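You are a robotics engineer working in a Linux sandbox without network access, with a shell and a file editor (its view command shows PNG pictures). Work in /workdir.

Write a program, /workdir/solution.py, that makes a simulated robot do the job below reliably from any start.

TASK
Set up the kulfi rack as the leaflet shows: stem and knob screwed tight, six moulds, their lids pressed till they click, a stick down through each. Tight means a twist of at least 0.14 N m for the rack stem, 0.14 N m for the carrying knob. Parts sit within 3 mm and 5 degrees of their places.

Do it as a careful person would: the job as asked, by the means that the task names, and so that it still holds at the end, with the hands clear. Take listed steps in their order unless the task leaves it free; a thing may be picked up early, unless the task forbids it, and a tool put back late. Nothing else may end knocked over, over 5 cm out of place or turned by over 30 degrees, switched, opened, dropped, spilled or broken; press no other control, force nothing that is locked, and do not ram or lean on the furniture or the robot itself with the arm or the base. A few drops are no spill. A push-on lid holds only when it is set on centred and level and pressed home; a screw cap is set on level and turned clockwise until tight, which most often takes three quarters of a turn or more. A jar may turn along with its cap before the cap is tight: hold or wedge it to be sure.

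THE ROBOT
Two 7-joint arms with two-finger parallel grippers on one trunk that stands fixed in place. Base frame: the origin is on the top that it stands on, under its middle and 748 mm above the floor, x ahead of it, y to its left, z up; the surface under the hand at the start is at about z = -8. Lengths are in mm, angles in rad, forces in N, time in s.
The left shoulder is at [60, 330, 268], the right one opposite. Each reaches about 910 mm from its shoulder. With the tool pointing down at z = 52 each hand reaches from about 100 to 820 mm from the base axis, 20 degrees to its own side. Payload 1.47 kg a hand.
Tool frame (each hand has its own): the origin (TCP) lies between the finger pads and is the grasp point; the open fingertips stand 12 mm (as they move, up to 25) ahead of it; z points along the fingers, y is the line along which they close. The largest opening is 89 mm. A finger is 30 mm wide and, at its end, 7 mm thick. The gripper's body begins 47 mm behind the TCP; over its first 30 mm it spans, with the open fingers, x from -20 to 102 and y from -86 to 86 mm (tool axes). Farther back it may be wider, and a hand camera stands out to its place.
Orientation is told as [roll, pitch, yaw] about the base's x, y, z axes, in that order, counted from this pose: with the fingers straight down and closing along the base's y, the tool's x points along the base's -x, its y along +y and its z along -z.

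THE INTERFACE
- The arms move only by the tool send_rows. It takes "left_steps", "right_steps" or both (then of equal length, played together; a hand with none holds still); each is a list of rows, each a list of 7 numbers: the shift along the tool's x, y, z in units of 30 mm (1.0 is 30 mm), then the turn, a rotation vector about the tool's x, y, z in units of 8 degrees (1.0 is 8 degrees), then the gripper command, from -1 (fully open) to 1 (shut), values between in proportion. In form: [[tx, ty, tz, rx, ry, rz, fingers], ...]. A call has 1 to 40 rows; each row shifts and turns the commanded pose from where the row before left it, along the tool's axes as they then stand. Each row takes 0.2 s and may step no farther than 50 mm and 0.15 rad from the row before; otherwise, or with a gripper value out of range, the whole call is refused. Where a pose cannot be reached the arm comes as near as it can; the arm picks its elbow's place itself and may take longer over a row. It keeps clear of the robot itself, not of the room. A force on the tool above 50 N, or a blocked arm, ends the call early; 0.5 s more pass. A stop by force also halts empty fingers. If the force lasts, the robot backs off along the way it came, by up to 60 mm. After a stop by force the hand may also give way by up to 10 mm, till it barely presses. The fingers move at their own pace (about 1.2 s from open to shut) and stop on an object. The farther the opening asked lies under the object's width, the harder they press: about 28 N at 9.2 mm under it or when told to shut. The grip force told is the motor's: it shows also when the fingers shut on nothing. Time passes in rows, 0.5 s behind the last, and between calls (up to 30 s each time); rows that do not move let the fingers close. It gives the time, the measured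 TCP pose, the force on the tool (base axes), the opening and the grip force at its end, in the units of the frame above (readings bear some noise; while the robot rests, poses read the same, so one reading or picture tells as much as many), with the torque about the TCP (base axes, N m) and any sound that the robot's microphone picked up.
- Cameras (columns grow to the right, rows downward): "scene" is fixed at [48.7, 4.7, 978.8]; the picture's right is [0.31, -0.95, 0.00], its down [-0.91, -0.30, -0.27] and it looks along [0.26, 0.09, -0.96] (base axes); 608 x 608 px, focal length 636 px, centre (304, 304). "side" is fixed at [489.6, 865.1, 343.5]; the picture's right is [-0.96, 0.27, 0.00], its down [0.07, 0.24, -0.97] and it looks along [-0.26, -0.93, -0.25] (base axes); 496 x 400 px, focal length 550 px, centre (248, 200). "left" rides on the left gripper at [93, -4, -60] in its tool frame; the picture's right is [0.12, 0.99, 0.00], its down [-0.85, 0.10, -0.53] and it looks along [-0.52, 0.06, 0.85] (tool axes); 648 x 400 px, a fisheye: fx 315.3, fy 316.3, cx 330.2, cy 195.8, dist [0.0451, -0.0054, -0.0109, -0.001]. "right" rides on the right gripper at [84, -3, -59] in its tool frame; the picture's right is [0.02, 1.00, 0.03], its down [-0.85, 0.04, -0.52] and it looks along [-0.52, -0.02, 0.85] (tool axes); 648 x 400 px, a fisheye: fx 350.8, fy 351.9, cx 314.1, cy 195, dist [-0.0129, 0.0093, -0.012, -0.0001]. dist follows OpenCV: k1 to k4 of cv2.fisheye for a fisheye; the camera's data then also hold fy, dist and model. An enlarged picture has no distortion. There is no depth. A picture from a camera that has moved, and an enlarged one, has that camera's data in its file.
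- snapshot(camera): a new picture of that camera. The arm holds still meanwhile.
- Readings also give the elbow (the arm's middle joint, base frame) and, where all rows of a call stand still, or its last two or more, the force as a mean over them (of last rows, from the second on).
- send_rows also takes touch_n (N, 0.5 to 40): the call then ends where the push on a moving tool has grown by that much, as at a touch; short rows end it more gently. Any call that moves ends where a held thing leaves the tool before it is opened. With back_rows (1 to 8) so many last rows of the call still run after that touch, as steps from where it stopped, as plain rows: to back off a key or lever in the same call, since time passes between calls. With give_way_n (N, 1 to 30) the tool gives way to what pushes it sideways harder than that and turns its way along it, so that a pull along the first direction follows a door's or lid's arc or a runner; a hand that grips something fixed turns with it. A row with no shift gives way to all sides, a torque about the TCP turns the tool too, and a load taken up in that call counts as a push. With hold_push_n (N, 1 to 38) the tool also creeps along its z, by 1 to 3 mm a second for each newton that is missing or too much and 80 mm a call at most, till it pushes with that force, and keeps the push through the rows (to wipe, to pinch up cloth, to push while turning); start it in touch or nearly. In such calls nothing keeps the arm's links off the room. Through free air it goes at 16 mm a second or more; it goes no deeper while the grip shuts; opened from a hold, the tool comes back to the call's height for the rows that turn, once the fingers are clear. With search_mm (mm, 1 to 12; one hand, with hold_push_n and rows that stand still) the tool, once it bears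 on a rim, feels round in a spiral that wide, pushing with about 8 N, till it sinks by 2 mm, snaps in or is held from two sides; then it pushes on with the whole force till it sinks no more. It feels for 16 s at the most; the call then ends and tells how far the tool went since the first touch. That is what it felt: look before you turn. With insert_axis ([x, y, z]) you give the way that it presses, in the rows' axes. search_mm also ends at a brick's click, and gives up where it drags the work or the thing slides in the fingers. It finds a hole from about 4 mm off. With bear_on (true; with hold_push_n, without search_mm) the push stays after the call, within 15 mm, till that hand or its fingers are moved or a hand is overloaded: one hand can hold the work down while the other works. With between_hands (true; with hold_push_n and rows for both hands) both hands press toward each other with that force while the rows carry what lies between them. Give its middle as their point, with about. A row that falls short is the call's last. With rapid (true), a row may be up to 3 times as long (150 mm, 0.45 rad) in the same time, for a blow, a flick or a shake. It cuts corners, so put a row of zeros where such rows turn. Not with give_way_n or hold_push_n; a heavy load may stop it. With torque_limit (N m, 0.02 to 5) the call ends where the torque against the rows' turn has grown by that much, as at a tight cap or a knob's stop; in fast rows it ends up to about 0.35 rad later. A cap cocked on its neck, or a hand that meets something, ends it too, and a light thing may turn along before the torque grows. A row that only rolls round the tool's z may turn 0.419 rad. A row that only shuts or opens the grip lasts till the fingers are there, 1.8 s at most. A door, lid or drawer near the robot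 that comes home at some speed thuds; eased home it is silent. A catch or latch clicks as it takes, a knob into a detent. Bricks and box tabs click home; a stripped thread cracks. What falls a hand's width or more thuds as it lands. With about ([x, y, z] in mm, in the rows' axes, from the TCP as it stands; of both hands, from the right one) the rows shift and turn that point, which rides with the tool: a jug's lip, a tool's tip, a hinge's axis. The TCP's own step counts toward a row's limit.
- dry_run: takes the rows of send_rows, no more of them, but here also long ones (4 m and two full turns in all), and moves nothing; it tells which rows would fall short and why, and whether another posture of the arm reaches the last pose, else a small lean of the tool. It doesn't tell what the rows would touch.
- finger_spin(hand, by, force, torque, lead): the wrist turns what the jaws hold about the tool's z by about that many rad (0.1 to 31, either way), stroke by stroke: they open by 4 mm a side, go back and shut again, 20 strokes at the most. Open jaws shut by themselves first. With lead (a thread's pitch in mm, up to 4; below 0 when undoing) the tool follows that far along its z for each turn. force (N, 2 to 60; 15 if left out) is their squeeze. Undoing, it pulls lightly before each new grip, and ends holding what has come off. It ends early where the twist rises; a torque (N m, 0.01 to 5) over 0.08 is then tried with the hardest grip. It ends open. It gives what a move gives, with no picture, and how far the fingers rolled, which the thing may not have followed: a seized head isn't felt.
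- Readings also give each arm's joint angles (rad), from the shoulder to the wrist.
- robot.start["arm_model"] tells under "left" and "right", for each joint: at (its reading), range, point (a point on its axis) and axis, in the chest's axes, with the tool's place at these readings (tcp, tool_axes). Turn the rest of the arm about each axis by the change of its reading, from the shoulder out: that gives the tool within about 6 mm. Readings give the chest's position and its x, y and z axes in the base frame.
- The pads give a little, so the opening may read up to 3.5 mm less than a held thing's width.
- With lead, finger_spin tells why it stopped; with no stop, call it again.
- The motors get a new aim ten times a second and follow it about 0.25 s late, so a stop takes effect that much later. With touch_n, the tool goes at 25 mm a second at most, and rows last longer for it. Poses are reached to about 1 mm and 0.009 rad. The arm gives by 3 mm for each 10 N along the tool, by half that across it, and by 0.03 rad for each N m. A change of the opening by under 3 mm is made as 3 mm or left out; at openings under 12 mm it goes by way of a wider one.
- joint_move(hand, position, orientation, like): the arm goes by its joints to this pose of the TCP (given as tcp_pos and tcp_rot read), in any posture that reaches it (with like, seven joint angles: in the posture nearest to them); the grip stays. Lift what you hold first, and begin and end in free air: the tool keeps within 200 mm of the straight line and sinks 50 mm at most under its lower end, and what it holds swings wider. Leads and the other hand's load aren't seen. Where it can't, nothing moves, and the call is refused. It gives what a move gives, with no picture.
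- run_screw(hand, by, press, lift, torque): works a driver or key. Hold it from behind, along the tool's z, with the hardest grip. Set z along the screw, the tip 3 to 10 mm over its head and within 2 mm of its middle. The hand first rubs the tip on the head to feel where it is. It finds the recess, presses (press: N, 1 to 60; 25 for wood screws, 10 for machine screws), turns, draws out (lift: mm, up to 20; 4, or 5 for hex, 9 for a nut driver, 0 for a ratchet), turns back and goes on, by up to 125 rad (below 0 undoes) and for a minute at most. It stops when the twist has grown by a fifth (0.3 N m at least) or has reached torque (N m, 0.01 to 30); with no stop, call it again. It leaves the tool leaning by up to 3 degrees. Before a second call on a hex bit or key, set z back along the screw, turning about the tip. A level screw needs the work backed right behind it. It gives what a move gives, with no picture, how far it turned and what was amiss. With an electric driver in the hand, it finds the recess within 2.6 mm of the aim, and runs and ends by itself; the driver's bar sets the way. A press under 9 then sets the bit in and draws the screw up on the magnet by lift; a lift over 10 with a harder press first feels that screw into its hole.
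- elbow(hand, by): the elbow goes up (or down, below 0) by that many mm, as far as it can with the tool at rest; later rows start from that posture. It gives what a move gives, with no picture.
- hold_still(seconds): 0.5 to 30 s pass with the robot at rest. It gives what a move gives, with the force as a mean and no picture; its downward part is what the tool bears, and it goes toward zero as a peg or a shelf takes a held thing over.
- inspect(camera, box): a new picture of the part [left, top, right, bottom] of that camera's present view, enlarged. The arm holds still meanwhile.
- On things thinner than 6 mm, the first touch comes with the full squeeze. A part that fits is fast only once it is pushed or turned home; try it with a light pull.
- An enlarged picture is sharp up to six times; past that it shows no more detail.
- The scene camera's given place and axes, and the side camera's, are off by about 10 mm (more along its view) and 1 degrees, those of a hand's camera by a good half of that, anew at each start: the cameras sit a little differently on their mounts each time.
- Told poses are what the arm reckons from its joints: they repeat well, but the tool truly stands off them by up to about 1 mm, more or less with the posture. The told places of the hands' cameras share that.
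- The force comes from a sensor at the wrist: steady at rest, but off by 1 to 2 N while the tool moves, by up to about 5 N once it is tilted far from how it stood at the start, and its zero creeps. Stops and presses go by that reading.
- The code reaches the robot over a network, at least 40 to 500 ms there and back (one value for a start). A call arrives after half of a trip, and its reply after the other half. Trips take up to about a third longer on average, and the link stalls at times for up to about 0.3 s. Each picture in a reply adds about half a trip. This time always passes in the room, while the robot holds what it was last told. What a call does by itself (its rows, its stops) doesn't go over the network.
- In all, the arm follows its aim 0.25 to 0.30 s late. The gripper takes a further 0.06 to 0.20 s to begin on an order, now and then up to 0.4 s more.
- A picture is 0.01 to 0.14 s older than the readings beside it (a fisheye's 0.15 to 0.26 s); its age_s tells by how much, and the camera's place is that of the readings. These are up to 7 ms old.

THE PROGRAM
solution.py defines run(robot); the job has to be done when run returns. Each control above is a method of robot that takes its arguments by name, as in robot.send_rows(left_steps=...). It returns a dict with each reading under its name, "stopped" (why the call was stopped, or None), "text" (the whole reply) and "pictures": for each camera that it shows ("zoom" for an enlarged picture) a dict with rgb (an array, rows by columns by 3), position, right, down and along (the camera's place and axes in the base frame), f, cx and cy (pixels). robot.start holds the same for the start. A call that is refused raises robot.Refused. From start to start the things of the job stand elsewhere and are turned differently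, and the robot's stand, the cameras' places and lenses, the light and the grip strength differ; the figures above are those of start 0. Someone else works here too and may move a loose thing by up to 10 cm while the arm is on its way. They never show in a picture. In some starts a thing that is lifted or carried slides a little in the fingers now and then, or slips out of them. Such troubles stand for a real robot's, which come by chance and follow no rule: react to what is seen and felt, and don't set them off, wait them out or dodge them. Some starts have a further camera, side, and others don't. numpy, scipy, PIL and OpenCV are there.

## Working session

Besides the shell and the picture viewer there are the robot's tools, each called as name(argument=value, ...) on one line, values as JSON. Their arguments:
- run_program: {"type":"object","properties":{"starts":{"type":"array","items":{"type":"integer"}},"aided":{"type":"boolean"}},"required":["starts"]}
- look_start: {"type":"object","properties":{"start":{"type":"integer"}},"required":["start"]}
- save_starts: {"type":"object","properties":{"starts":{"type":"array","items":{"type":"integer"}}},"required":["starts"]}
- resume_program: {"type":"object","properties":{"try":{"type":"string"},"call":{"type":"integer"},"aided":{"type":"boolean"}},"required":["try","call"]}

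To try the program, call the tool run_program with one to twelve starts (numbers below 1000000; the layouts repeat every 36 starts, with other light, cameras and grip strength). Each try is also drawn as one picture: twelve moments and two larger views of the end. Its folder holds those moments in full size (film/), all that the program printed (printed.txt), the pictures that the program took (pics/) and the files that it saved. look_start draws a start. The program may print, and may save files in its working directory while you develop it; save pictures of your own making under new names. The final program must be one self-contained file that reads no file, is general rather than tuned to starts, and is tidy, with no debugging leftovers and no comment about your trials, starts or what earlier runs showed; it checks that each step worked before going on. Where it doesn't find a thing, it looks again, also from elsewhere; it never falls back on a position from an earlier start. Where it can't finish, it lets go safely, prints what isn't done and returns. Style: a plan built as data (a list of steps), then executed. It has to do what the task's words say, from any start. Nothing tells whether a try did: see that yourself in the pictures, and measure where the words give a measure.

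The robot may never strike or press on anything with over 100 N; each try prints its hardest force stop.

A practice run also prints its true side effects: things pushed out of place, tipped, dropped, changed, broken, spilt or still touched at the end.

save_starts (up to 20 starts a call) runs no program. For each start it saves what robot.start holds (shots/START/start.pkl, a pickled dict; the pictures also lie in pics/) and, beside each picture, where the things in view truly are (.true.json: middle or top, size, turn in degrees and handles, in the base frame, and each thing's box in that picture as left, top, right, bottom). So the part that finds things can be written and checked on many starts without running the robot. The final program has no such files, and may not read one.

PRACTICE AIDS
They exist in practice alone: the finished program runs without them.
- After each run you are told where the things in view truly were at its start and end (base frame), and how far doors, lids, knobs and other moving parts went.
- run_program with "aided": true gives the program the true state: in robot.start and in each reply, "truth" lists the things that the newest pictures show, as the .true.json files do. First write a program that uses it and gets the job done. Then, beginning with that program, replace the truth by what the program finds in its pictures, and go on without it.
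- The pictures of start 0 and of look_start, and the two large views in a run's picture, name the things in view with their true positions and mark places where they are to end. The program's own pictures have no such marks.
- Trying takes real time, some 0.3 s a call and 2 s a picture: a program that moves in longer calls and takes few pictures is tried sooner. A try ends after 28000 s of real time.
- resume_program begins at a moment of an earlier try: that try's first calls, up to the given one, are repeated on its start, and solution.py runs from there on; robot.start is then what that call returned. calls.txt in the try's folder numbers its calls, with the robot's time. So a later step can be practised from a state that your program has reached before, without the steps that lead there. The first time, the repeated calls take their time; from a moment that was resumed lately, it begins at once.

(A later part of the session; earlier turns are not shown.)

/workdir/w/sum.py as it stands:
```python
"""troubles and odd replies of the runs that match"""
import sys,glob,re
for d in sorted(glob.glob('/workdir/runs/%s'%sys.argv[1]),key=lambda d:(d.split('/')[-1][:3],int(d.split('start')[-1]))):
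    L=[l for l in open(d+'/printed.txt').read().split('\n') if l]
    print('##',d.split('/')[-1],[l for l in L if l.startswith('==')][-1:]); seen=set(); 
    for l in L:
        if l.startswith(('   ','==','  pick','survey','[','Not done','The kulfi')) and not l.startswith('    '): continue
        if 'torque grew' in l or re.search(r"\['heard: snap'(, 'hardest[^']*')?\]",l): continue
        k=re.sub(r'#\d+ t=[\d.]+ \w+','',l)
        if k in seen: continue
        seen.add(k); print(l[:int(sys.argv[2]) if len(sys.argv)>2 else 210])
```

run_program(starts=[76,79,84,126,95,98,99,102,81,93,105,104])

```text
start 76: the program ran to its end; ended at 1695 s after 808 calls; force stops 0; side effects: none; picture: runs/024_start76/film.png
truly, at the start (base frame, mm): mould rack middle [295.0, 20.0, 36.0], turned -81.0 degrees; kulfi mould middle [293.0, 298.0, 45.0], turned -60.0 degrees; bamboo stick middle [495.0, -8.0, 76.0], turned 97.0 degrees; kulfi mould middle [120.0, 152.0, 37.0], turned 68.0 degrees; bamboo stick middle [489.0, 40.0, 76.0], turned 97.0 degrees; kulfi mould middle [115.0, 55.0, 37.0], turned 72.0 degrees; bamboo stick middle [483.0, 89.0, 76.0], turned 97.0 degrees; kulfi mould middle [271.0, 196.0, 45.0], turned -134.0 degrees; bamboo stick middle [477.0, 138.0, 76.0], turned 97.0 degrees; kulfi mould middle [365.0, 223.0, 45.0], turned -35.0 degrees; bamboo stick middle [471.0, 187.0, 76.0], turned 97.0 degrees; kulfi mould middle [545.0, 304.0, 15.0], turned 92.0 degrees; bamboo stick middle [465.0, 236.0, 76.0], turned 97.0 degrees; rack stem middle [500.0, -73.0, 66.0], turned -148.0 degrees; carrying knob middle [423.0, 42.0, 20.0], turned -68.0 degrees; mould lid middle [104.0, -174.0, 3.0], turned 143.0 degrees
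truly, at the end (base frame, mm): mould rack middle [298.0, 18.0, 36.0], turned -83.0 degrees; kulfi mould middle [243.0, -22.0, 50.0], turned -161.0 degrees; bamboo stick middle [290.0, 86.0, 81.0], turned 61.0 degrees; kulfi mould middle [306.0, -50.0, 50.0], turned 73.0 degrees; bamboo stick middle [352.0, 60.0, 81.0], turned 119.0 degrees; kulfi mould middle [291.0, 86.0, 50.0], turned -147.0 degrees; bamboo stick middle [234.0, 45.0, 81.0], turned 65.0 degrees; kulfi mould middle [353.0, 59.0, 50.0], turned -60.0 degrees; bamboo stick middle [242.0, -23.0, 81.0], turned 107.0 degrees; kulfi mould middle [234.0, 45.0, 50.0], turned 123.0 degrees; bamboo stick middle [307.0, -50.0, 81.0], turned 27.0 degrees; kulfi mould middle [361.0, -8.0, 50.0], turned 139.0 degrees; bamboo stick middle [360.0, -8.0, 81.0], turned 72.0 degrees; rack stem middle [298.0, 18.0, 116.0], turned 111.0 degrees; carrying knob middle [298.0, 18.0, 181.0], turned 34.0 degrees; mould lid middle [243.0, -22.0, 95.0], turned -28.0 degrees
0 open 19
   examine stick [466.5 235.8  75.7] tilt 2.5 moved [ 4.6 -3.8 -0.1] share 0.71 True
   rack [298.3  18.2   2.2] [-0.2 -0.1 36.8] share 0.44
   held foot [-1.9 -0.7 -0.7] turn 0.9 share 0.82
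   host [-0.   0.3  0. ] share 0.60
   rests at 1.2 [ 0.3  0.5 -0.2]
   examine stick [360.9  -8.5  80.8] tilt 0.5 moved [-0.5  0.2  0. ] share 0.72 True
== [put stick 6 in] call 807 sim 1690 real 2208 cpu 340
== [take the hands clear] call 808 sim 1695 real 2211 cpu 340
The kulfi rack is set up.

start 79: the program ran to its end; ended at 3409 s after 1905 calls; force stops 0; side effects: none; picture: runs/024_start79/film.png
truly, at the start (base frame, mm): mould rack middle [247.0, -113.0, 36.0], turned 53.0 degrees; kulfi mould middle [207.0, 61.0, 44.0], turned 106.0 degrees; bamboo stick middle [484.0, -58.0, 72.0], turned 102.0 degrees; kulfi mould middle [155.0, 199.0, 44.0], turned -159.0 degrees; bamboo stick middle [475.0, -14.0, 72.0], turned 102.0 degrees; kulfi mould middle [209.0, 181.0, 44.0], turned 6.0 degrees; bamboo stick middle [461.0, 29.0, 72.0], turned 108.0 degrees; kulfi mould middle [97.0, 64.0, 17.0], turned 117.0 degrees; bamboo stick middle [456.0, 73.0, 72.0], turned 102.0 degrees; kulfi mould middle [381.0, 64.0, 44.0], turned -171.0 degrees; bamboo stick middle [443.0, 115.0, 72.0], turned 101.0 degrees; kulfi mould middle [269.0, 167.0, 44.0], turned -35.0 degrees; bamboo stick middle [438.0, 161.0, 72.0], turned 102.0 degrees; rack stem middle [511.0, -184.0, 63.0], turned 139.0 degrees; carrying knob middle [437.0, -125.0, 21.0], turned -64.0 degrees; mould lid middle [254.0, -419.0, 11.0], turned 16.0 degrees
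truly, at the end (base frame, mm): mould rack middle [250.0, -110.0, 36.0], turned 67.0 degrees; kulfi mould middle [273.0, -54.0, 49.0], turned -29.0 degrees; bamboo stick middle [477.0, -60.0, 72.0], turned 102.0 degrees; kulfi mould middle [287.0, -159.0, 49.0], turned -165.0 degrees; bamboo stick middle [273.0, -53.0, 77.0], turned 157.0 degrees; kulfi mould middle [225.0, -167.0, 49.0], turned -35.0 degrees; bamboo stick middle [213.0, -60.0, 77.0], turned 76.0 degrees; kulfi mould middle [310.0, -103.0, 49.0], turned -110.0 degrees; bamboo stick middle [189.0, -118.0, 77.0], turned 37.0 degrees; kulfi mould middle [213.0, -60.0, 49.0], turned -69.0 degrees; bamboo stick middle [225.0, -167.0, 77.0], turned -124.0 degrees; kulfi mould middle [189.0, -117.0, 49.0], turned -103.0 degrees; bamboo stick middle [433.0, 161.0, 72.0], turned 84.0 degrees; rack stem middle [250.0, -110.0, 107.0], turned -138.0 degrees; carrying knob middle [250.0, -110.0, 166.0], turned 66.0 degrees; mould lid middle [310.0, -103.0, 89.0], turned 2.0 degrees
d [-0.6 -0.3  0.1] share 0.13 False
   fallen stick True [474.6  49.3  33.5] [-0.2  1.  -0. ] score 0.08 True
   examine stick [478.9  50.1  33.4] tilt 90.2 moved [ 4.4  0.8 -0.1] share 0.10 False
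   fallen stick True [447.5 150.6  57.2] [ 0.4 -0.3  0.9] score 0.07 True
put stick 5 in: no stick was found
== [put the held part down] call 1878 sim 3404 real 6225 cpu 3202
== [take the hands clear] call 1879 sim 3409 real 6227 cpu 3202
Not done: put stick 5 in; put stick 6 in; take the hands clear

start 84: the program ran to its end; ended at 1307 s after 742 calls; force stops 0; side effects: none; picture: runs/024_start84/film.png
truly, at the start (base frame, mm): mould rack middle [242.0, -173.0, 36.0], turned -13.0 degrees; kulfi mould middle [221.0, 12.0, 44.0], turned -108.0 degrees; bamboo stick middle [478.0, -189.0, 76.0], turned 99.0 degrees; kulfi mould middle [155.0, 54.0, 44.0], turned -21.0 degrees; bamboo stick middle [470.0, -140.0, 76.0], turned 99.0 degrees; kulfi mould middle [66.0, -190.0, 37.0], turned -119.0 degrees; bamboo stick middle [462.0, -87.0, 76.0], turned 121.0 degrees; kulfi mould middle [228.0, 107.0, 44.0], turned -176.0 degrees; bamboo stick middle [456.0, -41.0, 76.0], turned 99.0 degrees; kulfi mould middle [385.0, -197.0, 44.0], turned -30.0 degrees; bamboo stick middle [446.0, 6.0, 76.0], turned 99.0 degrees; kulfi mould middle [337.0, 115.0, 44.0], turned 56.0 degrees; bamboo stick middle [435.0, 57.0, 76.0], turned 101.0 degrees; rack stem middle [493.0, -287.0, 66.0], turned -38.0 degrees; carrying knob middle [406.0, -117.0, 19.0], turned 6.0 degrees; mould lid middle [88.0, -437.0, 3.0], turned 165.0 degrees
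truly, at the end (base frame, mm): mould rack middle [243.0, -170.0, 36.0], turned -14.0 degrees; kulfi mould middle [176.0, -154.0, 50.0], turned -120.0 degrees; bamboo stick middle [176.0, -154.0, 81.0], turned 128.0 degrees; kulfi mould middle [196.0, -221.0, 50.0], turned -43.0 degrees; bamboo stick middle [290.0, -122.0, 81.0], turned 116.0 degrees; kulfi mould middle [225.0, -104.0, 50.0], turned -21.0 degrees; bamboo stick middle [224.0, -103.0, 81.0], turned 107.0 degrees; kulfi mould middle [263.0, -237.0, 50.0], turned -168.0 degrees; bamboo stick middle [195.0, -221.0, 81.0], turned 17.0 degrees; kulfi mould middle [291.0, -121.0, 50.0], turned -80.0 degrees; bamboo stick middle [263.0, -238.0, 81.0], turned -34.0 degrees; kulfi mould middle [311.0, -187.0, 50.0], turned 92.0 degrees; bamboo stick middle [310.0, -187.0, 81.0], turned 132.0 degrees; rack stem middle [243.0, -170.0, 116.0], turned -147.0 degrees; carrying knob middle [243.0, -170.0, 181.0], turned -142.0 degrees; mould lid middle [311.0, -187.0, 95.0], turned -119.0 degrees
6 open 19
   examine stick [435.   56.1  76.2] tilt 2.7 moved [-5.9 -0.6 -0.1] share 0.72 True
   rack [ 242.9 -170.7    2.7] [ 0.1  0.2 46.3] share 0.48
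   held foot [ 0.3 -1.3 -0.4] turn 0.3 share 0.77
   host [0.2 0.2 0. ] share 0.65
   rests at 1.0 [0.  0.1 1.3]
   examine stick [ 310.1 -187.2   81. ] tilt 0.4 moved [ 0.  -0.5  0. ] share 0.66 True
== [put stick 6 in] call 736 sim 1303 real 1793 cpu 182
== [take the hands clear] call 737 sim 1307 real 1795 cpu 182
The kulfi rack is set up.

start 126: the program ran to its end; ended at 1506 s after 668 calls; force stops 0; side effects: none; picture: runs/024_start126/film.png
truly, at the start (base frame, mm): mould rack middle [204.0, 94.0, 28.0], turned 81.0 degrees; kulfi mould middle [314.0, 346.0, 37.0], turned 36.0 degrees; bamboo stick middle [512.0, 61.0, 66.0], turned 83.0 degrees; kulfi mould middle [224.0, 460.0, 29.0], turned 112.0 degrees; bamboo stick middle [518.0, 106.0, 66.0], turned 83.0 degrees; kulfi mould middle [207.0, 346.0, 29.0], turned -39.0 degrees; bamboo stick middle [524.0, 151.0, 66.0], turned 83.0 degrees; kulfi mould middle [186.0, 220.0, 9.0], turned 88.0 degrees; bamboo stick middle [529.0, 196.0, 66.0], turned 83.0 degrees; kulfi mould middle [462.0, 170.0, 37.0], turned -121.0 degrees; bamboo stick middle [535.0, 241.0, 66.0], turned 83.0 degrees; kulfi mould middle [377.0, 391.0, 37.0], turned 130.0 degrees; bamboo stick middle [541.0, 286.0, 66.0], turned 83.0 degrees; rack stem middle [517.0, -46.0, 57.0], turned 38.0 degrees; carrying knob middle [517.0, -115.0, 14.0], turned 176.0 degrees; mould lid middle [234.0, -120.0, 6.0], turned 166.0 degrees
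truly, at the end (base frame, mm): mould rack middle [292.0, 94.0, 29.0], turned 79.0 degrees; kulfi mould middle [314.0, 346.0, 37.0], turned 36.0 degrees; bamboo stick middle [512.0, 61.0, 66.0], turned 83.0 degrees; kulfi mould middle [224.0, 460.0, 29.0], turned 112.0 degrees; bamboo stick middle [518.0, 106.0, 66.0], turned 83.0 degrees; kulfi mould middle [207.0, 346.0, 29.0], turned -39.0 degrees; bamboo stick middle [524.0, 151.0, 66.0], turned 83.0 degrees; kulfi mould middle [186.0, 220.0, 9.0], turned 88.0 degrees; bamboo stick middle [529.0, 196.0, 66.0], turned 83.0 degrees; kulfi mould middle [462.0, 170.0, 37.0], turned -121.0 degrees; bamboo stick middle [535.0, 241.0, 66.0], turned 83.0 degrees; kulfi mould middle [377.0, 391.0, 37.0], turned 130.0 degrees; bamboo stick middle [541.0, 286.0, 66.0], turned 83.0 degrees; rack stem middle [292.0, 94.0, 102.0], turned 168.0 degrees; carrying knob middle [292.0, 94.0, 162.0], turned 79.0 degrees; mould lid middle [235.0, -120.0, 6.0], turned 166.0 degrees
mething, up to 15 N']
== [take the hands clear] call 665 sim 1506 real 2262 cpu 774
Not done: put mould 1 in; put mould 2 in; put mould 3 in; put mould 4 in; put mould 5 in; put mould 6 in; set lid 1 on; click lid 1 home; set lid 2 on; click lid 2 home; set lid 3 on; click lid 3 home; set lid 4 on; click lid 4 home; set lid 5 on; click lid 5 home; set lid 6 on; click lid 6 home; put stick 1 in; put stick 2 in; put stick 3 in; put stick 4 in; put stick 5 in; put stick 6 in; take the hands clear

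start 95: the program ran to its end; ended at 1146 s after 646 calls; force stops 0; side effects: none; picture: runs/024_start95/film.png
truly, at the start (base frame, mm): mould rack middle [276.0, -44.0, 35.0], turned 173.0 degrees; kulfi mould middle [124.0, 195.0, 36.0], turned -141.0 degrees; bamboo stick middle [477.0, -82.0, 74.0], turned 81.0 degrees; kulfi mould middle [227.0, 191.0, 43.0], turned 120.0 degrees; bamboo stick middle [484.0, -34.0, 74.0], turned 81.0 degrees; kulfi mould middle [249.0, 97.0, 43.0], turned 78.0 degrees; bamboo stick middle [492.0, 19.0, 74.0], turned 61.0 degrees; kulfi mould middle [301.0, 278.0, 43.0], turned 36.0 degrees; bamboo stick middle [500.0, 62.0, 74.0], turned 81.0 degrees; kulfi mould middle [373.0, 176.0, 43.0], turned -54.0 degrees; bamboo stick middle [505.0, 115.0, 74.0], turned 85.0 degrees; kulfi mould middle [504.0, 222.0, 43.0], turned -5.0 degrees; bamboo stick middle [515.0, 163.0, 74.0], turned 74.0 degrees; rack stem middle [464.0, -165.0, 65.0], turned -127.0 degrees; carrying knob middle [405.0, -109.0, 19.0], turned -138.0 degrees; mould lid middle [63.0, -235.0, 2.0], turned 53.0 degrees
truly, at the end (base frame, mm): mould rack middle [277.0, -43.0, 35.0], turned 173.0 degrees; kulfi mould middle [237.0, -97.0, 49.0], turned 158.0 degrees; bamboo stick middle [318.0, 12.0, 79.0], turned 103.0 degrees; kulfi mould middle [211.0, -34.0, 49.0], turned -123.0 degrees; bamboo stick middle [252.0, 21.0, 79.0], turned 42.0 degrees; kulfi mould middle [319.0, 11.0, 49.0], turned -52.0 degrees; bamboo stick middle [210.0, -34.0, 79.0], turned 25.0 degrees; kulfi mould middle [304.0, -105.0, 49.0], turned 64.0 degrees; bamboo stick middle [236.0, -96.0, 79.0], turned -1.0 degrees; kulfi mould middle [252.0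, 21.0, 49.0], turned 57.0 degrees; bamboo stick middle [304.0, -105.0, 79.0], turned 54.0 degrees; kulfi mould middle [345.0, -52.0, 49.0], turned -120.0 degrees; bamboo stick middle [346.0, -51.0, 79.0], turned 76.0 degrees; rack stem middle [277.0, -43.0, 113.0], turned 125.0 degrees; carrying knob middle [277.0, -43.0, 178.0], turned 124.0 degrees; mould lid middle [345.0, -52.0, 93.0], turned -62.0 degrees
 open 19
   examine stick [512.7 164.   72.6] tilt 3.8 moved [-4.2  7.4 -0.2] share 0.72 True
   rack [277.5 -42.2   2.3] [ 0.  -0.  52.9] share 0.49
   held foot [-1.6  0.3 -0.6] turn 0.8 share 0.83
   host [ 0.5 -0.6  0. ] share 0.65
   rests at -0.8 [-0.5 -0.5  1.1]
   examine stick [345.1 -50.7  79.4] tilt 0.2 moved [ 0.6 -0.1  0. ] share 0.67 True
== [put stick 6 in] call 645 sim 1142 real 1568 cpu 161
== [take the hands clear] call 646 sim 1146 real 1570 cpu 161
The kulfi rack is set up.

start 98: the program ran to its end; ended at 1373 s after 688 calls; force stops 0; side effects: none; picture: runs/024_start98/film.png
truly, at the start (base frame, mm): mould rack middle [323.0, 48.0, 29.0], turned -94.0 degrees; kulfi mould middle [118.0, 92.0, 29.0], turned 43.0 degrees; bamboo stick middle [550.0, 244.0, 64.0], turned -97.0 degrees; kulfi mould middle [220.0, 359.0, 9.0], turned -92.0 degrees; bamboo stick middle [540.0, 202.0, 64.0], turned -97.0 degrees; kulfi mould middle [347.0, 262.0, 37.0], turned -39.0 degrees; bamboo stick middle [535.0, 159.0, 64.0], turned -97.0 degrees; kulfi mould middle [211.0, 299.0, 10.0], turned -101.0 degrees; bamboo stick middle [530.0, 116.0, 64.0], turned -97.0 degrees; kulfi mould middle [421.0, 213.0, 37.0], turned 134.0 degrees; bamboo stick middle [524.0, 73.0, 64.0], turned -97.0 degrees; kulfi mould middle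 [470.0, 344.0, 37.0], turned -165.0 degrees; bamboo stick middle [519.0, 30.0, 64.0], turned -97.0 degrees; rack stem middle [491.0, -95.0, 55.0], turned 55.0 degrees; carrying knob middle [430.0, 111.0, 15.0], turned 89.0 degrees; mould lid middle [189.0, 164.0, -1.0], turned 14.0 degrees
truly, at the end (base frame, mm): mould rack middle [330.0, 54.0, 29.0], turned -85.0 degrees; kulfi mould middle [325.0, 114.0, 41.0], turned 137.0 degrees; bamboo stick middle [385.0, 29.0, 69.0], turned -135.0 degrees; kulfi mould middle [385.0, 29.0, 41.0], turned -132.0 degrees; bamboo stick middle [336.0, -6.0, 69.0], turned -163.0 degrees; kulfi mould middle [276.0, 79.0, 41.0], turned -46.0 degrees; bamboo stick middle [281.0, 19.0, 69.0], turned -124.0 degrees; kulfi mould middle [336.0, -6.0, 41.0], turned -171.0 degrees; bamboo stick middle [276.0, 79.0, 69.0], turned -168.0 degrees; kulfi mould middle [381.0, 89.0, 41.0], turned -147.0 degrees; bamboo stick middle [325.0, 114.0, 69.0], turned -143.0 degrees; kulfi mould middle [281.0, 19.0, 41.0], turned 168.0 degrees; bamboo stick middle [381.0, 89.0, 69.0], turned -125.0 degrees; rack stem middle [330.0, 54.0, 99.0], turned 52.0 degrees; carrying knob middle [330.0, 54.0, 156.0], turned 147.0 degrees; mould lid middle [325.0, 114.0, 81.0], turned 79.0 degrees
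an 0.00 open 18
   examine stick [549.4 245.9  64.3] tilt 2.9 moved [ 4.6  4.6 -0.1] share 0.67 True
   rack [331.3  54.2   0.2] [-0.  -0.1 35.3] share 0.52
   held foot [-1.9 -0.3 -0.5] turn 0.8 share 0.73
   host [0.1 0.1 0.1] share 0.71
   rests at 0.5 [0.1 0.3 1. ]
   examine stick [386.6  28.9  69.1] tilt 0.4 moved [ 1.1 -0.4  0. ] share 0.64 True
== [put stick 6 in] call 687 sim 1368 real 1945 cpu 282
== [take the hands clear] call 688 sim 1373 real 1947 cpu 282
The kulfi rack is set up.

start 99: the program ran to its end; ended at 1324 s after 663 calls; force stops 0; side effects: none; picture: runs/024_start99/film.png
truly, at the start (base frame, mm): mould rack middle [184.0, 96.0, 33.0], turned 88.0 degrees; kulfi mould middle [298.0, 335.0, 41.0], turned -24.0 degrees; bamboo stick middle [416.0, 12.0, 68.0], turned 82.0 degrees; kulfi mould middle [251.0, 269.0, 41.0], turned 13.0 degrees; bamboo stick middle [425.0, 55.0, 68.0], turned 97.0 degrees; kulfi mould middle [150.0, 272.0, 34.0], turned -30.0 degrees; bamboo stick middle [432.0, 94.0, 68.0], turned 82.0 degrees; kulfi mould middle [179.0, 391.0, 34.0], turned 158.0 degrees; bamboo stick middle [434.0, 138.0, 68.0], turned 82.0 degrees; kulfi mould middle [285.0, -26.0, 41.0], turned 118.0 degrees; bamboo stick middle [441.0, 185.0, 68.0], turned 82.0 degrees; kulfi mould middle [394.0, 382.0, 41.0], turned 179.0 degrees; bamboo stick middle [447.0, 224.0, 68.0], turned 82.0 degrees; rack stem middle [372.0, -82.0, 60.0], turned -2.0 degrees; carrying knob middle [336.0, 32.0, 19.0], turned 86.0 degrees; mould lid middle [128.0, -95.0, 11.0], turned 174.0 degrees
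truly, at the end (base frame, mm): mould rack middle [185.0, 100.0, 33.0], turned 104.0 degrees; kulfi mould middle [126.0, 117.0, 46.0], turned -144.0 degrees; bamboo stick middle [125.0, 117.0, 73.0], turned 64.0 degrees; kulfi mould middle [169.0, 159.0, 46.0], turned -178.0 degrees; bamboo stick middle [228.0, 142.0, 73.0], turned 160.0 degrees; kulfi mould middle [243.0, 83.0, 46.0], turned 7.0 degrees; bamboo stick middle [169.0, 159.0, 73.0], turned 44.0 degrees; kulfi mould middle [141.0, 58.0, 46.0], turned 117.0 degrees; bamboo stick middle [141.0, 59.0, 73.0], turned 65.0 degrees; kulfi mould middle [228.0, 142.0, 46.0], turned 45.0 degrees; bamboo stick middle [199.0, 41.0, 73.0], turned 52.0 degrees; kulfi mould middle [200.0, 41.0, 46.0], turned 167.0 degrees; bamboo stick middle [243.0, 83.0, 73.0], turned 63.0 degrees; rack stem middle [185.0, 100.0, 104.0], turned 101.0 degrees; carrying knob middle [185.0, 100.0, 161.0], turned -97.0 degrees; mould lid middle [169.0, 159.0, 85.0], turned 172.0 degrees
3 open 18
   examine stick [447.  223.2  70.3] tilt 4.3 moved [-8.2 -4.7 -0.3] share 0.70 True
   rack [185.   99.3   2.2] [-0.4 -0.1 44.1] share 0.45
   held foot [-2.  -0.8  1.1] turn 1.3 share 0.80
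   host [-0.   0.3  0. ] share 0.70
   rests at 2.2 [ 0.9 -0.6  1.4]
   examine stick [243.   82.7  71.8] tilt 0.5 moved [-0.5 -0.7  0. ] share 0.69 True
== [put stick 6 in] call 662 sim 1319 real 1718 cpu 162
== [take the hands clear] call 663 sim 1324 real 1721 cpu 162
The kulfi rack is set up.

start 102: the program ran to its end; ended at 1580 s after 821 calls; force stops 0; side effects: none; picture: runs/024_start102/film.png
truly, at the start (base frame, mm): mould rack middle [306.0, -52.0, 30.0], turned -96.0 degrees; kulfi mould middle [372.0, 264.0, 38.0], turned 63.0 degrees; bamboo stick middle [490.0, -97.0, 66.0], turned 71.0 degrees; kulfi mould middle [107.0, 95.0, 30.0], turned -178.0 degrees; bamboo stick middle [506.0, -59.0, 66.0], turned 71.0 degrees; kulfi mould middle [165.0, 13.0, 30.0], turned -165.0 degrees; bamboo stick middle [520.0, -17.0, 66.0], turned 71.0 degrees; kulfi mould middle [222.0, 254.0, 10.0], turned -49.0 degrees; bamboo stick middle [532.0, 27.0, 66.0], turned 71.0 degrees; kulfi mould middle [438.0, -21.0, 38.0], turned -76.0 degrees; bamboo stick middle [548.0, 73.0, 66.0], turned 71.0 degrees; kulfi mould middle [461.0, 259.0, 38.0], turned 84.0 degrees; bamboo stick middle [561.0, 112.0, 66.0], turned 71.0 degrees; rack stem middle [484.0, -186.0, 57.0], turned -140.0 degrees; carrying knob middle [494.0, -267.0, 15.0], turned -110.0 degrees; mould lid middle [195.0, -176.0, 7.0], turned 65.0 degrees
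truly, at the end (base frame, mm): mould rack middle [310.0, -46.0, 30.0], turned -81.0 degrees; kulfi mould middle [251.0, -24.0, 43.0], turned 35.0 degrees; bamboo stick middle [359.0, -6.0, 71.0], turned 38.0 degrees; kulfi mould middle [300.0, 16.0, 43.0], turned -138.0 degrees; bamboo stick middle [300.0, 15.0, 71.0], turned 48.0 degrees; kulfi mould middle [359.0, -7.0, 43.0], turned -157.0 degrees; bamboo stick middle [252.0, -24.0, 71.0], turned 51.0 degrees; kulfi mould middle [369.0, -68.0, 43.0], turned -92.0 degrees; bamboo stick middle [369.0, -68.0, 71.0], turned 74.0 degrees; kulfi mould middle [320.0, -108.0, 43.0], turned -47.0 degrees; bamboo stick middle [263.0, -85.0, 71.0], turned 40.0 degrees; kulfi mould middle [262.0, -85.0, 43.0], turned 148.0 degrees; bamboo stick middle [320.0, -108.0, 71.0], turned 79.0 degrees; rack stem middle [310.0, -46.0, 102.0], turned -144.0 degrees; carrying knob middle [310.0, -46.0, 162.0], turned 122.0 degrees; mould lid middle [300.0, 16.0, 83.0], turned 135.0 degrees
0 open 18
   examine stick [530.8  27.1  66.7] tilt 4.5 moved [-1.   0.1 -0.1] share 0.72 True
   rack [310.4 -45.3  -0.5] [ 0.1 -0.  39.2] share 0.49
   held foot [-1.6  0.1 -0.2] turn 0.9 share 0.76
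   host [-0.1 -0.2  0. ] share 0.68
   rests at 1.1 [-0.3 -0.7 -0.2]
   examine stick [369.2 -67.9  70.7] tilt 0.5 moved [ 0.5 -0.7  0. ] share 0.71 True
== [put stick 6 in] call 820 sim 1575 real 2124 cpu 253
== [take the hands clear] call 821 sim 1579 real 2126 cpu 253
The kulfi rack is set up.

start 81: the program ran to its end; ended at 720 s after 468 calls; force stops 0; side effects: none; picture: runs/024_start81/film.png
truly, at the start (base frame, mm): mould rack middle [324.0, -99.0, 32.0], turned -72.0 degrees; kulfi mould middle [209.0, 140.0, 39.0], turned 144.0 degrees; bamboo stick middle [518.0, -69.0, 68.0], turned 106.0 degrees; kulfi mould middle [299.0, 74.0, 39.0], turned -179.0 degrees; bamboo stick middle [511.0, -24.0, 68.0], turned 106.0 degrees; kulfi mould middle [178.0, -31.0, 32.0], turned 39.0 degrees; bamboo stick middle [499.0, 20.0, 68.0], turned 106.0 degrees; kulfi mould middle [183.0, 226.0, 39.0], turned -117.0 degrees; bamboo stick middle [486.0, 64.0, 68.0], turned 106.0 degrees; kulfi mould middle [421.0, -11.0, 39.0], turned -60.0 degrees; bamboo stick middle [474.0, 107.0, 68.0], turned 106.0 degrees; kulfi mould middle [430.0, 217.0, 39.0], turned 102.0 degrees; bamboo stick middle [462.0, 151.0, 68.0], turned 106.0 degrees; rack stem middle [521.0, -149.0, 59.0], turned 86.0 degrees; carrying knob middle [541.0, -221.0, 16.0], turned 118.0 degrees; mould lid middle [232.0, 72.0, 8.0], turned 115.0 degrees
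truly, at the end (base frame, mm): mould rack middle [326.0, -95.0, 32.0], turned -61.0 degrees; kulfi mould middle [294.0, -150.0, 44.0], turned -149.0 degrees; bamboo stick middle [518.0, -69.0, 68.0], turned 106.0 degrees; kulfi mould middle [263.0, -94.0, 44.0], turned -165.0 degrees; bamboo stick middle [511.0, -24.0, 68.0], turned 105.0 degrees; kulfi mould middle [295.0, -40.0, 44.0], turned 125.0 degrees; bamboo stick middle [499.0, 20.0, 68.0], turned 105.0 degrees; kulfi mould middle [390.0, -96.0, 44.0], turned 165.0 degrees; bamboo stick middle [487.0, 64.0, 68.0], turned 105.0 degrees; kulfi mould middle [359.0, -41.0, 44.0], turned -24.0 degrees; bamboo stick middle [475.0, 107.0, 68.0], turned 105.0 degrees; kulfi mould middle [356.0, -151.0, 44.0], turned 157.0 degrees; bamboo stick middle [463.0, 151.0, 68.0], turned 105.0 degrees; rack stem middle [326.0, -95.0, 105.0], turned 175.0 degrees; carrying knob middle [326.0, -95.0, 165.0], turned -108.0 degrees; mould lid middle [263.0, -94.0, 85.0], turned 65.0 degrees
ch, approached as far as the arm can: row 1 (row 1: the arm would meet the robot's body; short by 23.0 mm and 0.0 rad)"]
set lid 4 on: the arm fell short
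== [put the held part down] call 464 sim 710 real 1071 cpu 94
== [take the hands clear] call 468 sim 720 real 1077 cpu 94
Not done: set lid 4 on; click lid 4 home; set lid 5 on; click lid 5 home; set lid 6 on; click lid 6 home; put stick 1 in; put stick 2 in; put stick 3 in; put stick 4 in; put stick 5 in; put stick 6 in; take the hands clear

start 93: the program ran to its end; ended at 1347 s after 666 calls; force stops 0; side effects: none; picture: runs/024_start93/film.png
truly, at the start (base frame, mm): mould rack middle [268.0, -85.0, 28.0], turned -79.0 degrees; kulfi mould middle [97.0, 54.0, 28.0], turned 67.0 degrees; bamboo stick middle [447.0, -99.0, 62.0], turned 101.0 degrees; kulfi mould middle [191.0, 209.0, 35.0], turned 54.0 degrees; bamboo stick middle [439.0, -56.0, 62.0], turned 101.0 degrees; kulfi mould middle [77.0, -69.0, 28.0], turned 3.0 degrees; bamboo stick middle [431.0, -14.0, 62.0], turned 101.0 degrees; kulfi mould middle [187.0, 80.0, 35.0], turned -101.0 degrees; bamboo stick middle [419.0, 28.0, 62.0], turned 101.0 degrees; kulfi mould middle [277.0, 50.0, 35.0], turned 164.0 degrees; bamboo stick middle [415.0, 71.0, 62.0], turned 101.0 degrees; kulfi mould middle [403.0, 186.0, 35.0], turned 47.0 degrees; bamboo stick middle [407.0, 114.0, 62.0], turned 101.0 degrees; rack stem middle [458.0, -165.0, 54.0], turned -157.0 degrees; carrying knob middle [460.0, -282.0, 13.0], turned -55.0 degrees; mould lid middle [311.0, -393.0, 6.0], turned 59.0 degrees
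truly, at the end (base frame, mm): mould rack middle [272.0, -85.0, 28.0], turned -68.0 degrees; kulfi mould middle [234.0, -132.0, 40.0], turned -59.0 degrees; bamboo stick middle [211.0, -75.0, 67.0], turned 81.0 degrees; kulfi mould middle [332.0, -94.0, 40.0], turned 22.0 degrees; bamboo stick middle [309.0, -38.0, 67.0], turned 99.0 degrees; kulfi mould middle [212.0, -76.0, 40.0], turned -106.0 degrees; bamboo stick middle [250.0, -29.0, 67.0], turned 51.0 degrees; kulfi mould middle [250.0, -29.0, 40.0], turned -9.0 degrees; bamboo stick middle [234.0, -131.0, 67.0], turned 81.0 degrees; kulfi mould middle [309.0, -38.0, 40.0], turned 33.0 degrees; bamboo stick middle [294.0, -141.0, 67.0], turned 41.0 degrees; kulfi mould middle [294.0, -141.0, 40.0], turned 55.0 degrees; bamboo stick middle [331.0, -94.0, 67.0], turned 74.0 degrees; rack stem middle [272.0, -85.0, 98.0], turned -41.0 degrees; carrying knob middle [272.0, -85.0, 155.0], turned 35.0 degrees; mould lid middle [294.0, -141.0, 79.0], turned -124.0 degrees
an 0.00 open 18
   examine stick [408.  113.4  62.5] tilt 3.8 moved [ 6.7 -3.4 -0.2] share 0.70 True
   rack [271.8 -85.1  -1.8] [ 0.   0.  51.5] share 0.45
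   held foot [ 0.6  1.  -0.2] turn 0.4 share 0.76
   host [0.4 0.1 0.1] share 0.71
   rests at 0.3 [0.  0.7 0.6]
   examine stick [331.7 -94.7  66.9] tilt 0.8 moved [ 0.9 -1.3  0. ] share 0.65 True
== [put stick 6 in] call 662 sim 1338 real 1747 cpu 149
== [take the hands clear] call 666 sim 1347 real 1752 cpu 149
The kulfi rack is set up.

start 105: the program ran to its end; ended at 1282 s after 634 calls; force stops 0; side effects: none; picture: runs/024_start105/film.png
truly, at the start (base frame, mm): mould rack middle [298.0, 101.0, 38.0], turned -89.0 degrees; kulfi mould middle [105.0, 96.0, 38.0], turned -124.0 degrees; bamboo stick middle [484.0, 49.0, 74.0], turned 82.0 degrees; kulfi mould middle [228.0, 406.0, 46.0], turned -81.0 degrees; bamboo stick middle [495.0, 93.0, 74.0], turned 82.0 degrees; kulfi mould middle [325.0, 410.0, 46.0], turned 55.0 degrees; bamboo stick middle [501.0, 138.0, 74.0], turned 82.0 degrees; kulfi mould middle [41.0, 185.0, 38.0], turned -133.0 degrees; bamboo stick middle [503.0, 183.0, 74.0], turned 82.0 degrees; kulfi mould middle [383.0, 240.0, 46.0], turned 152.0 degrees; bamboo stick middle [515.0, 227.0, 74.0], turned 82.0 degrees; kulfi mould middle [504.0, 349.0, 46.0], turned -47.0 degrees; bamboo stick middle [521.0, 272.0, 74.0], turned 82.0 degrees; rack stem middle [471.0, -39.0, 65.0], turned -124.0 degrees; carrying knob middle [388.0, 18.0, 23.0], turned 44.0 degrees; mould lid middle [126.0, 179.0, 7.0], turned 30.0 degrees
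truly, at the end (base frame, mm): mould rack middle [303.0, 109.0, 38.0], turned -87.0 degrees; kulfi mould middle [299.0, 171.0, 51.0], turned -86.0 degrees; bamboo stick middle [299.0, 171.0, 79.0], turned 53.0 degrees; kulfi mould middle [306.0, 46.0, 51.0], turned -122.0 degrees; bamboo stick middle [356.0, 143.0, 79.0], turned 79.0 degrees; kulfi mould middle [251.0, 75.0, 51.0], turned -57.0 degrees; bamboo stick middle [246.0, 137.0, 79.0], turned 14.0 degrees; kulfi mould middle [247.0, 137.0, 51.0], turned 83.0 degrees; bamboo stick middle [250.0, 76.0, 79.0], turned 8.0 degrees; kulfi mould middle [356.0, 142.0, 51.0], turned -24.0 degrees; bamboo stick middle [306.0, 45.0, 79.0], turned 63.0 degrees; kulfi mould middle [359.0, 80.0, 51.0], turned -48.0 degrees; bamboo stick middle [359.0, 80.0, 79.0], turned 72.0 degrees; rack stem middle [303.0, 109.0, 111.0], turned 115.0 degrees; carrying knob middle [303.0, 109.0, 170.0], turned -64.0 degrees; mould lid middle [299.0, 171.0, 91.0], turned 128.0 degrees
6 open 19
   examine stick [520.8 272.   73. ] tilt 2.9 moved [ 3.7 -4.2 -0.1] share 0.68 True
   rack [302.4 109.8   7.9] [ 0.3  0.1 32.8] share 0.48
   held foot [-1.6  1.1 -2. ] turn 0.6 share 0.66
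   host [-0.1 -0.2  0.1] share 0.59
   rests at 1.2 [-0.2  0.   0.6]
   examine stick [358.4  80.2  79.1] tilt 0.9 moved [-0.2 -1.5 -0. ] share 0.67 True
== [put stick 6 in] call 633 sim 1278 real 1725 cpu 193
== [take the hands clear] call 634 sim 1282 real 1727 cpu 193
The kulfi rack is set up.

start 104: the program ran to its end; ended at 1154 s after 656 calls; force stops 0; side effects: none; picture: runs/024_start104/film.png
truly, at the start (base frame, mm): mould rack middle [226.0, 12.0, 29.0], turned -98.0 degrees; kulfi mould middle [272.0, 145.0, 37.0], turned -45.0 degrees; bamboo stick middle [505.0, -33.0, 64.0], turned 88.0 degrees; kulfi mould middle [294.0, 305.0, 37.0], turned 111.0 degrees; bamboo stick middle [507.0, 10.0, 64.0], turned 88.0 degrees; kulfi mould middle [357.0, 211.0, 37.0], turned 154.0 degrees; bamboo stick middle [509.0, 54.0, 64.0], turned 88.0 degrees; kulfi mould middle [162.0, 186.0, 29.0], turned -47.0 degrees; bamboo stick middle [511.0, 97.0, 64.0], turned 88.0 degrees; kulfi mould middle [460.0, 151.0, 37.0], turned -176.0 degrees; bamboo stick middle [513.0, 141.0, 64.0], turned 88.0 degrees; kulfi mould middle [549.0, 236.0, 37.0], turned -7.0 degrees; bamboo stick middle [514.0, 184.0, 64.0], turned 88.0 degrees; rack stem middle [472.0, -140.0, 56.0], turned -33.0 degrees; carrying knob middle [475.0, -257.0, 15.0], turned -21.0 degrees; mould lid middle [154.0, -223.0, 3.0], turned 142.0 degrees
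truly, at the end (base frame, mm): mould rack middle [267.0, 14.0, 29.0], turned -90.0 degrees; kulfi mould middle [320.0, 44.0, 42.0], turned 145.0 degrees; bamboo stick middle [267.0, 75.0, 69.0], turned 21.0 degrees; kulfi mould middle [267.0, -46.0, 42.0], turned -167.0 degrees; bamboo stick middle [320.0, 44.0, 69.0], turned 78.0 degrees; kulfi mould middle [215.0, 44.0, 42.0], turned 180.0 degrees; bamboo stick middle [215.0, 43.0, 69.0], turned 10.0 degrees; kulfi mould middle [268.0, 75.0, 42.0], turned 61.0 degrees; bamboo stick middle [214.0, -16.0, 69.0], turned 66.0 degrees; kulfi mould middle [214.0, -16.0, 42.0], turned -144.0 degrees; bamboo stick middle [267.0, -46.0, 69.0], turned 20.0 degrees; kulfi mould middle [320.0, -16.0, 42.0], turned 110.0 degrees; bamboo stick middle [320.0, -16.0, 69.0], turned 64.0 degrees; rack stem middle [267.0, 14.0, 99.0], turned 139.0 degrees; carrying knob middle [267.0, 14.0, 157.0], turned 7.0 degrees; mould lid middle [214.0, -16.0, 81.0], turned 15.0 degrees
0 open 18
   examine stick [513.8 183.2  65.4] tilt 2.8 moved [-5.6  0.1 -0.1] share 0.68 True
   rack [266.7  13.3  -0. ] [-0.1  0.2 29.9] share 0.56
   held foot [-1.4  0.5 -0.2] turn 0.9 share 0.77
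   host [ 0.6 -0.   0. ] share 0.74
   rests at 1.2 [-0.3 -0.7  0. ]
   examine stick [319.6 -17.3  68.7] tilt 0.9 moved [ 0.8 -1.6 -0. ] share 0.67 True
== [put stick 6 in] call 650 sim 1147 real 1536 cpu 141
== [take the hands clear] call 653 sim 1154 real 1540 cpu 141
The kulfi rack is set up.
```

```bash
cd /workdir/w && cp -r ../src src_024; python sum.py '024*' 170 | awk '{k=$0; sub(/#[0-9]+ (t=[0-9.]+ )?/,"",k); if(k==p){n++} else {if(n) print "   x" n+1; n=0; print; p=k}}' | grep -v REFUSED | grep -v "^   x" | head -130
```

```text
## 024_start76 ['== [take the hands clear] call 808 sim 1695 real 2211 cpu 340']
  #119 t=246.8 send_rows ["left hand out of reach, approached as far as the arm can: row 3 (row 3: the arm would meet the robot's body; short by 23.0 mm and 0.0 rad)"]
  #120 t=247.8 send_rows ["left hand out of reach, approached as far as the arm can: row 1 (row 1: the arm would meet the robot's body; short by 28.0 mm and 0.0 rad)"]
  #364 t=762.4 send_rows ['stopped in row 5 (right hand): the held thing left the tool; the commanded pose is now the measured one']
put mould 4 in: stopped in row 5 (right hand): the held thing left the tool; the commanded pose is now the measured one
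  aside right [ 84.3 228.8  26.1] lean 2.10 open 62
  #431 t=921.4 send_rows ["right hand out of reach, approached as far as the arm can: row 2 (row 2: the arm would meet the robot's body; short by 14.0 mm and 0.0 rad)"]
  #432 t=922.4 send_rows ["right hand out of reach, approached as far as the arm can: row 1 (row 1: the arm would meet the robot's body; short by 17.0 mm and 0.0 rad)"]
put mould 5 in: the arm fell short
  #435 t=929.6 send_rows ["right hand out of reach, approached as far as the arm can: row 1 (row 1: the arm would meet the robot's body; short by 35.0 mm and 0.0 rad)"]
  aside left [528.5 300.9  34.5] lean 1.57 open 49
## 024_start79 ['== [take the hands clear] call 1879 sim 3409 real 6227 cpu 3202']
  aside right [114.3  68.4  27.6] lean 1.80 open 51
  aside right [ 246.2 -422.1   34.9] lean 0.50 open 59
  #572 t=952.7 send_rows ['stopped in row 6 (right hand): the held thing left the tool; the commanded pose is now the measured one']
put stick 1 in: stopped in row 6 (right hand): the held thing left the tool; the commanded pose is now the measured one
  #709 t=1241.3 send_rows ["right hand out of reach, approached as far as the arm can: row 2 (row 2: the arm would meet the robot's body; short by 28.0 mm and 0.0 rad)"]
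  #710 t=1242.1 send_rows ["right hand out of reach, approached as far as the arm can: row 1 (row 1: the arm would meet the robot's body; short by 33.0 mm and 0.0 rad)"]
put stick 1 in: joint_move was refused: it found no way there; nothing moved
  #841 t=1524.8 send_rows ["right hand out of reach, approached as far as the arm can: row 2 (row 2: the arm would meet the robot's body; short by 4.0 mm and 0.0 rad)"]
  #842 t=1525.5 send_rows ["right hand out of reach, approached as far as the arm can: row 1 (row 1: the arm would meet the robot's body; short by 37.0 mm and 0.0 rad)"]
  #849 t=1534.7 send_rows ["right hand out of reach, approached as far as the arm can: row 3 (row 3: the arm would meet the robot's body; short by 9.0 mm and 0.0 rad)"]
  #850 t=1535.5 send_rows ["right hand out of reach, approached as far as the arm can: row 1 (row 1: the arm would meet the robot's body; short by 34.0 mm and 0.0 rad)"]
  #1021 t=1836.2 send_rows ['stopped in row 5 (right hand): the held thing left the tool; the commanded pose is now the measured one']
put stick 5 in: stopped in row 5 (right hand): the held thing left the tool; the commanded pose is now the measured one
put stick 5 in: no stick was found
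  #1387 t=2520.8 send_rows ["right hand out of reach, approached as far as the arm can: row 1 (row 1: the arm would meet the robot's body; short by 10.0 mm and 0.0 rad)"]
  #1388 t=2521.6 send_rows ["right hand out of reach, approached as far as the arm can: row 1 (row 1: the arm would meet the robot's body; short by 38.0 mm and 0.0 rad)"]
## 024_start81 ['== [take the hands clear] call 468 sim 720 real 1077 cpu 94']
put mould 6 in: the fingers missed the mould
  #450 t=694.7 send_rows ["left hand out of reach, approached as far as the arm can: row 2 (row 2: the arm would meet the robot's body; short by 20.0 mm and 0.0 rad)"]
  #451 t=695.5 send_rows ["left hand out of reach, approached as far as the arm can: row 1 (row 1: the arm would meet the robot's body; short by 23.0 mm and 0.0 rad)"]
set lid 4 on: the arm fell short
  #458 t=703.9 send_rows ["left hand out of reach, approached as far as the arm can: row 1 (row 1: the arm would meet the robot's body; short by 22.0 mm and 0.0 rad)"]
## 024_start84 ['== [take the hands clear] call 737 sim 1307 real 1795 cpu 182']
  #318 t=560.0 send_rows ['stopped in row 5 (left hand): the held thing left the tool; the commanded pose is now the measured one']
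put mould 5 in: stopped in row 5 (left hand): the held thing left the tool; the commanded pose is now the measured one
  aside left [ 176.7 -376.2   29.6] lean 0.50 open 65
  aside right [ 305.  -470.5   32. ] lean 0.26 open 65
  aside right [  89.8 -447.4   24.2] lean 1.00 open 65
## 024_start93 ['== [take the hands clear] call 666 sim 1347 real 1752 cpu 149']
set lid 3 on: the fingers missed the lid
## 024_start95 ['== [take the hands clear] call 646 sim 1146 real 1570 cpu 161']
set the knob on: the fingers met something on their way to the knob
  aside left [  62.5 -232.2   24.2] lean 0.40 open 64
## 024_start98 ['== [take the hands clear] call 688 sim 1373 real 1947 cpu 282']
  aside right [224.4 297.1  20.5] lean 1.80 open 51
  aside left [193.5 359.3  22. ] lean 2.10 open 56
## 024_start99 ['== [take the hands clear] call 663 sim 1324 real 1721 cpu 162']
  #65 t=135.2 joint_move ['the right upper arm leant on something, up to 46 N', 'stopped (right hand): the arm was blocked (upper arm on something outside); the commanded
find the parts: stopped (right hand): the arm was blocked (upper arm on something outside); the commanded pose is now the measured one
  #360 t=743.7 send_rows ["right hand out of reach, approached as far as the arm can: row 5 (row 5: the arm would meet the robot's body; short by 4.0 mm and 0.0 rad)"]
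put mould 6 in: the fingers met something on their way to the mould
## 024_start102 ['== [take the hands clear] call 821 sim 1579 real 2126 cpu 253']
screw the knob tight: the knob doesn't come tight
put mould 1 in: the mould isn't where it was
  aside right [192.9 260.1  24.5] lean 1.80 open 58
put stick 4 in: the stick isn't where it was
## 024_start104 ['== [take the hands clear] call 653 sim 1154 real 1540 cpu 141']
  steady -34.1645624453962 [39.  -3.  -0.3] []
set lid 3 on: the fingers missed the lid
set lid 4 on: the rack has been moved
## 024_start105 ['== [take the hands clear] call 634 sim 1282 real 1727 cpu 193']
set lid 5 on: the rack has been moved
## 024_start126 ['== [take the hands clear] call 665 sim 1506 real 2262 cpu 774']
  #397 t=883.7 send_rows ['the right forearm leant on something, up to 28 N', 'stopped in row 2 (right hand): the arm was blocked (forearm on something outside); the comm
set the knob on: stopped in row 2 (right hand): the arm was blocked (forearm on something outside); the commanded pose is now the measured one
  steady -79.02537000705439 [87.  -3.   1.4] []
  #523 t=1168.1 send_rows ['the right forearm leant on something, up to 31 N', 'stopped in row 2 (right hand): the arm was blocked (forearm on something outside); the com
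put mould 1 in: stopped in row 2 (right hand): the arm was blocked (forearm on something outside); the commanded pose is now the measured one
  #524 t=1172.4 joint_move ['the right forearm leant on something, up to 18 N']
  #570 t=1280.5 send_rows ['the right forearm leant on something, up to 24 N', 'stopped in row 2 (right hand): the arm was blocked (forearm on something outside); the com
  #571 t=1284.8 joint_move ['the right forearm leant on something, up to 13 N']
  #617 t=1391.7 send_rows ['the right forearm leant on something, up to 26 N', 'stopped in row 2 (right hand): the arm was blocked (forearm on something outside); the com
  #618 t=1396.1 joint_move ['the right forearm leant on something, up to 16 N']
  #664 t=1503.5 send_rows ['the right forearm leant on something, up to 27 N', 'stopped in row 2 (right hand): the arm was blocked (forearm on something outside); the com
  #665 t=1505.5 joint_move ['the right forearm leant on something, up to 15 N']
```

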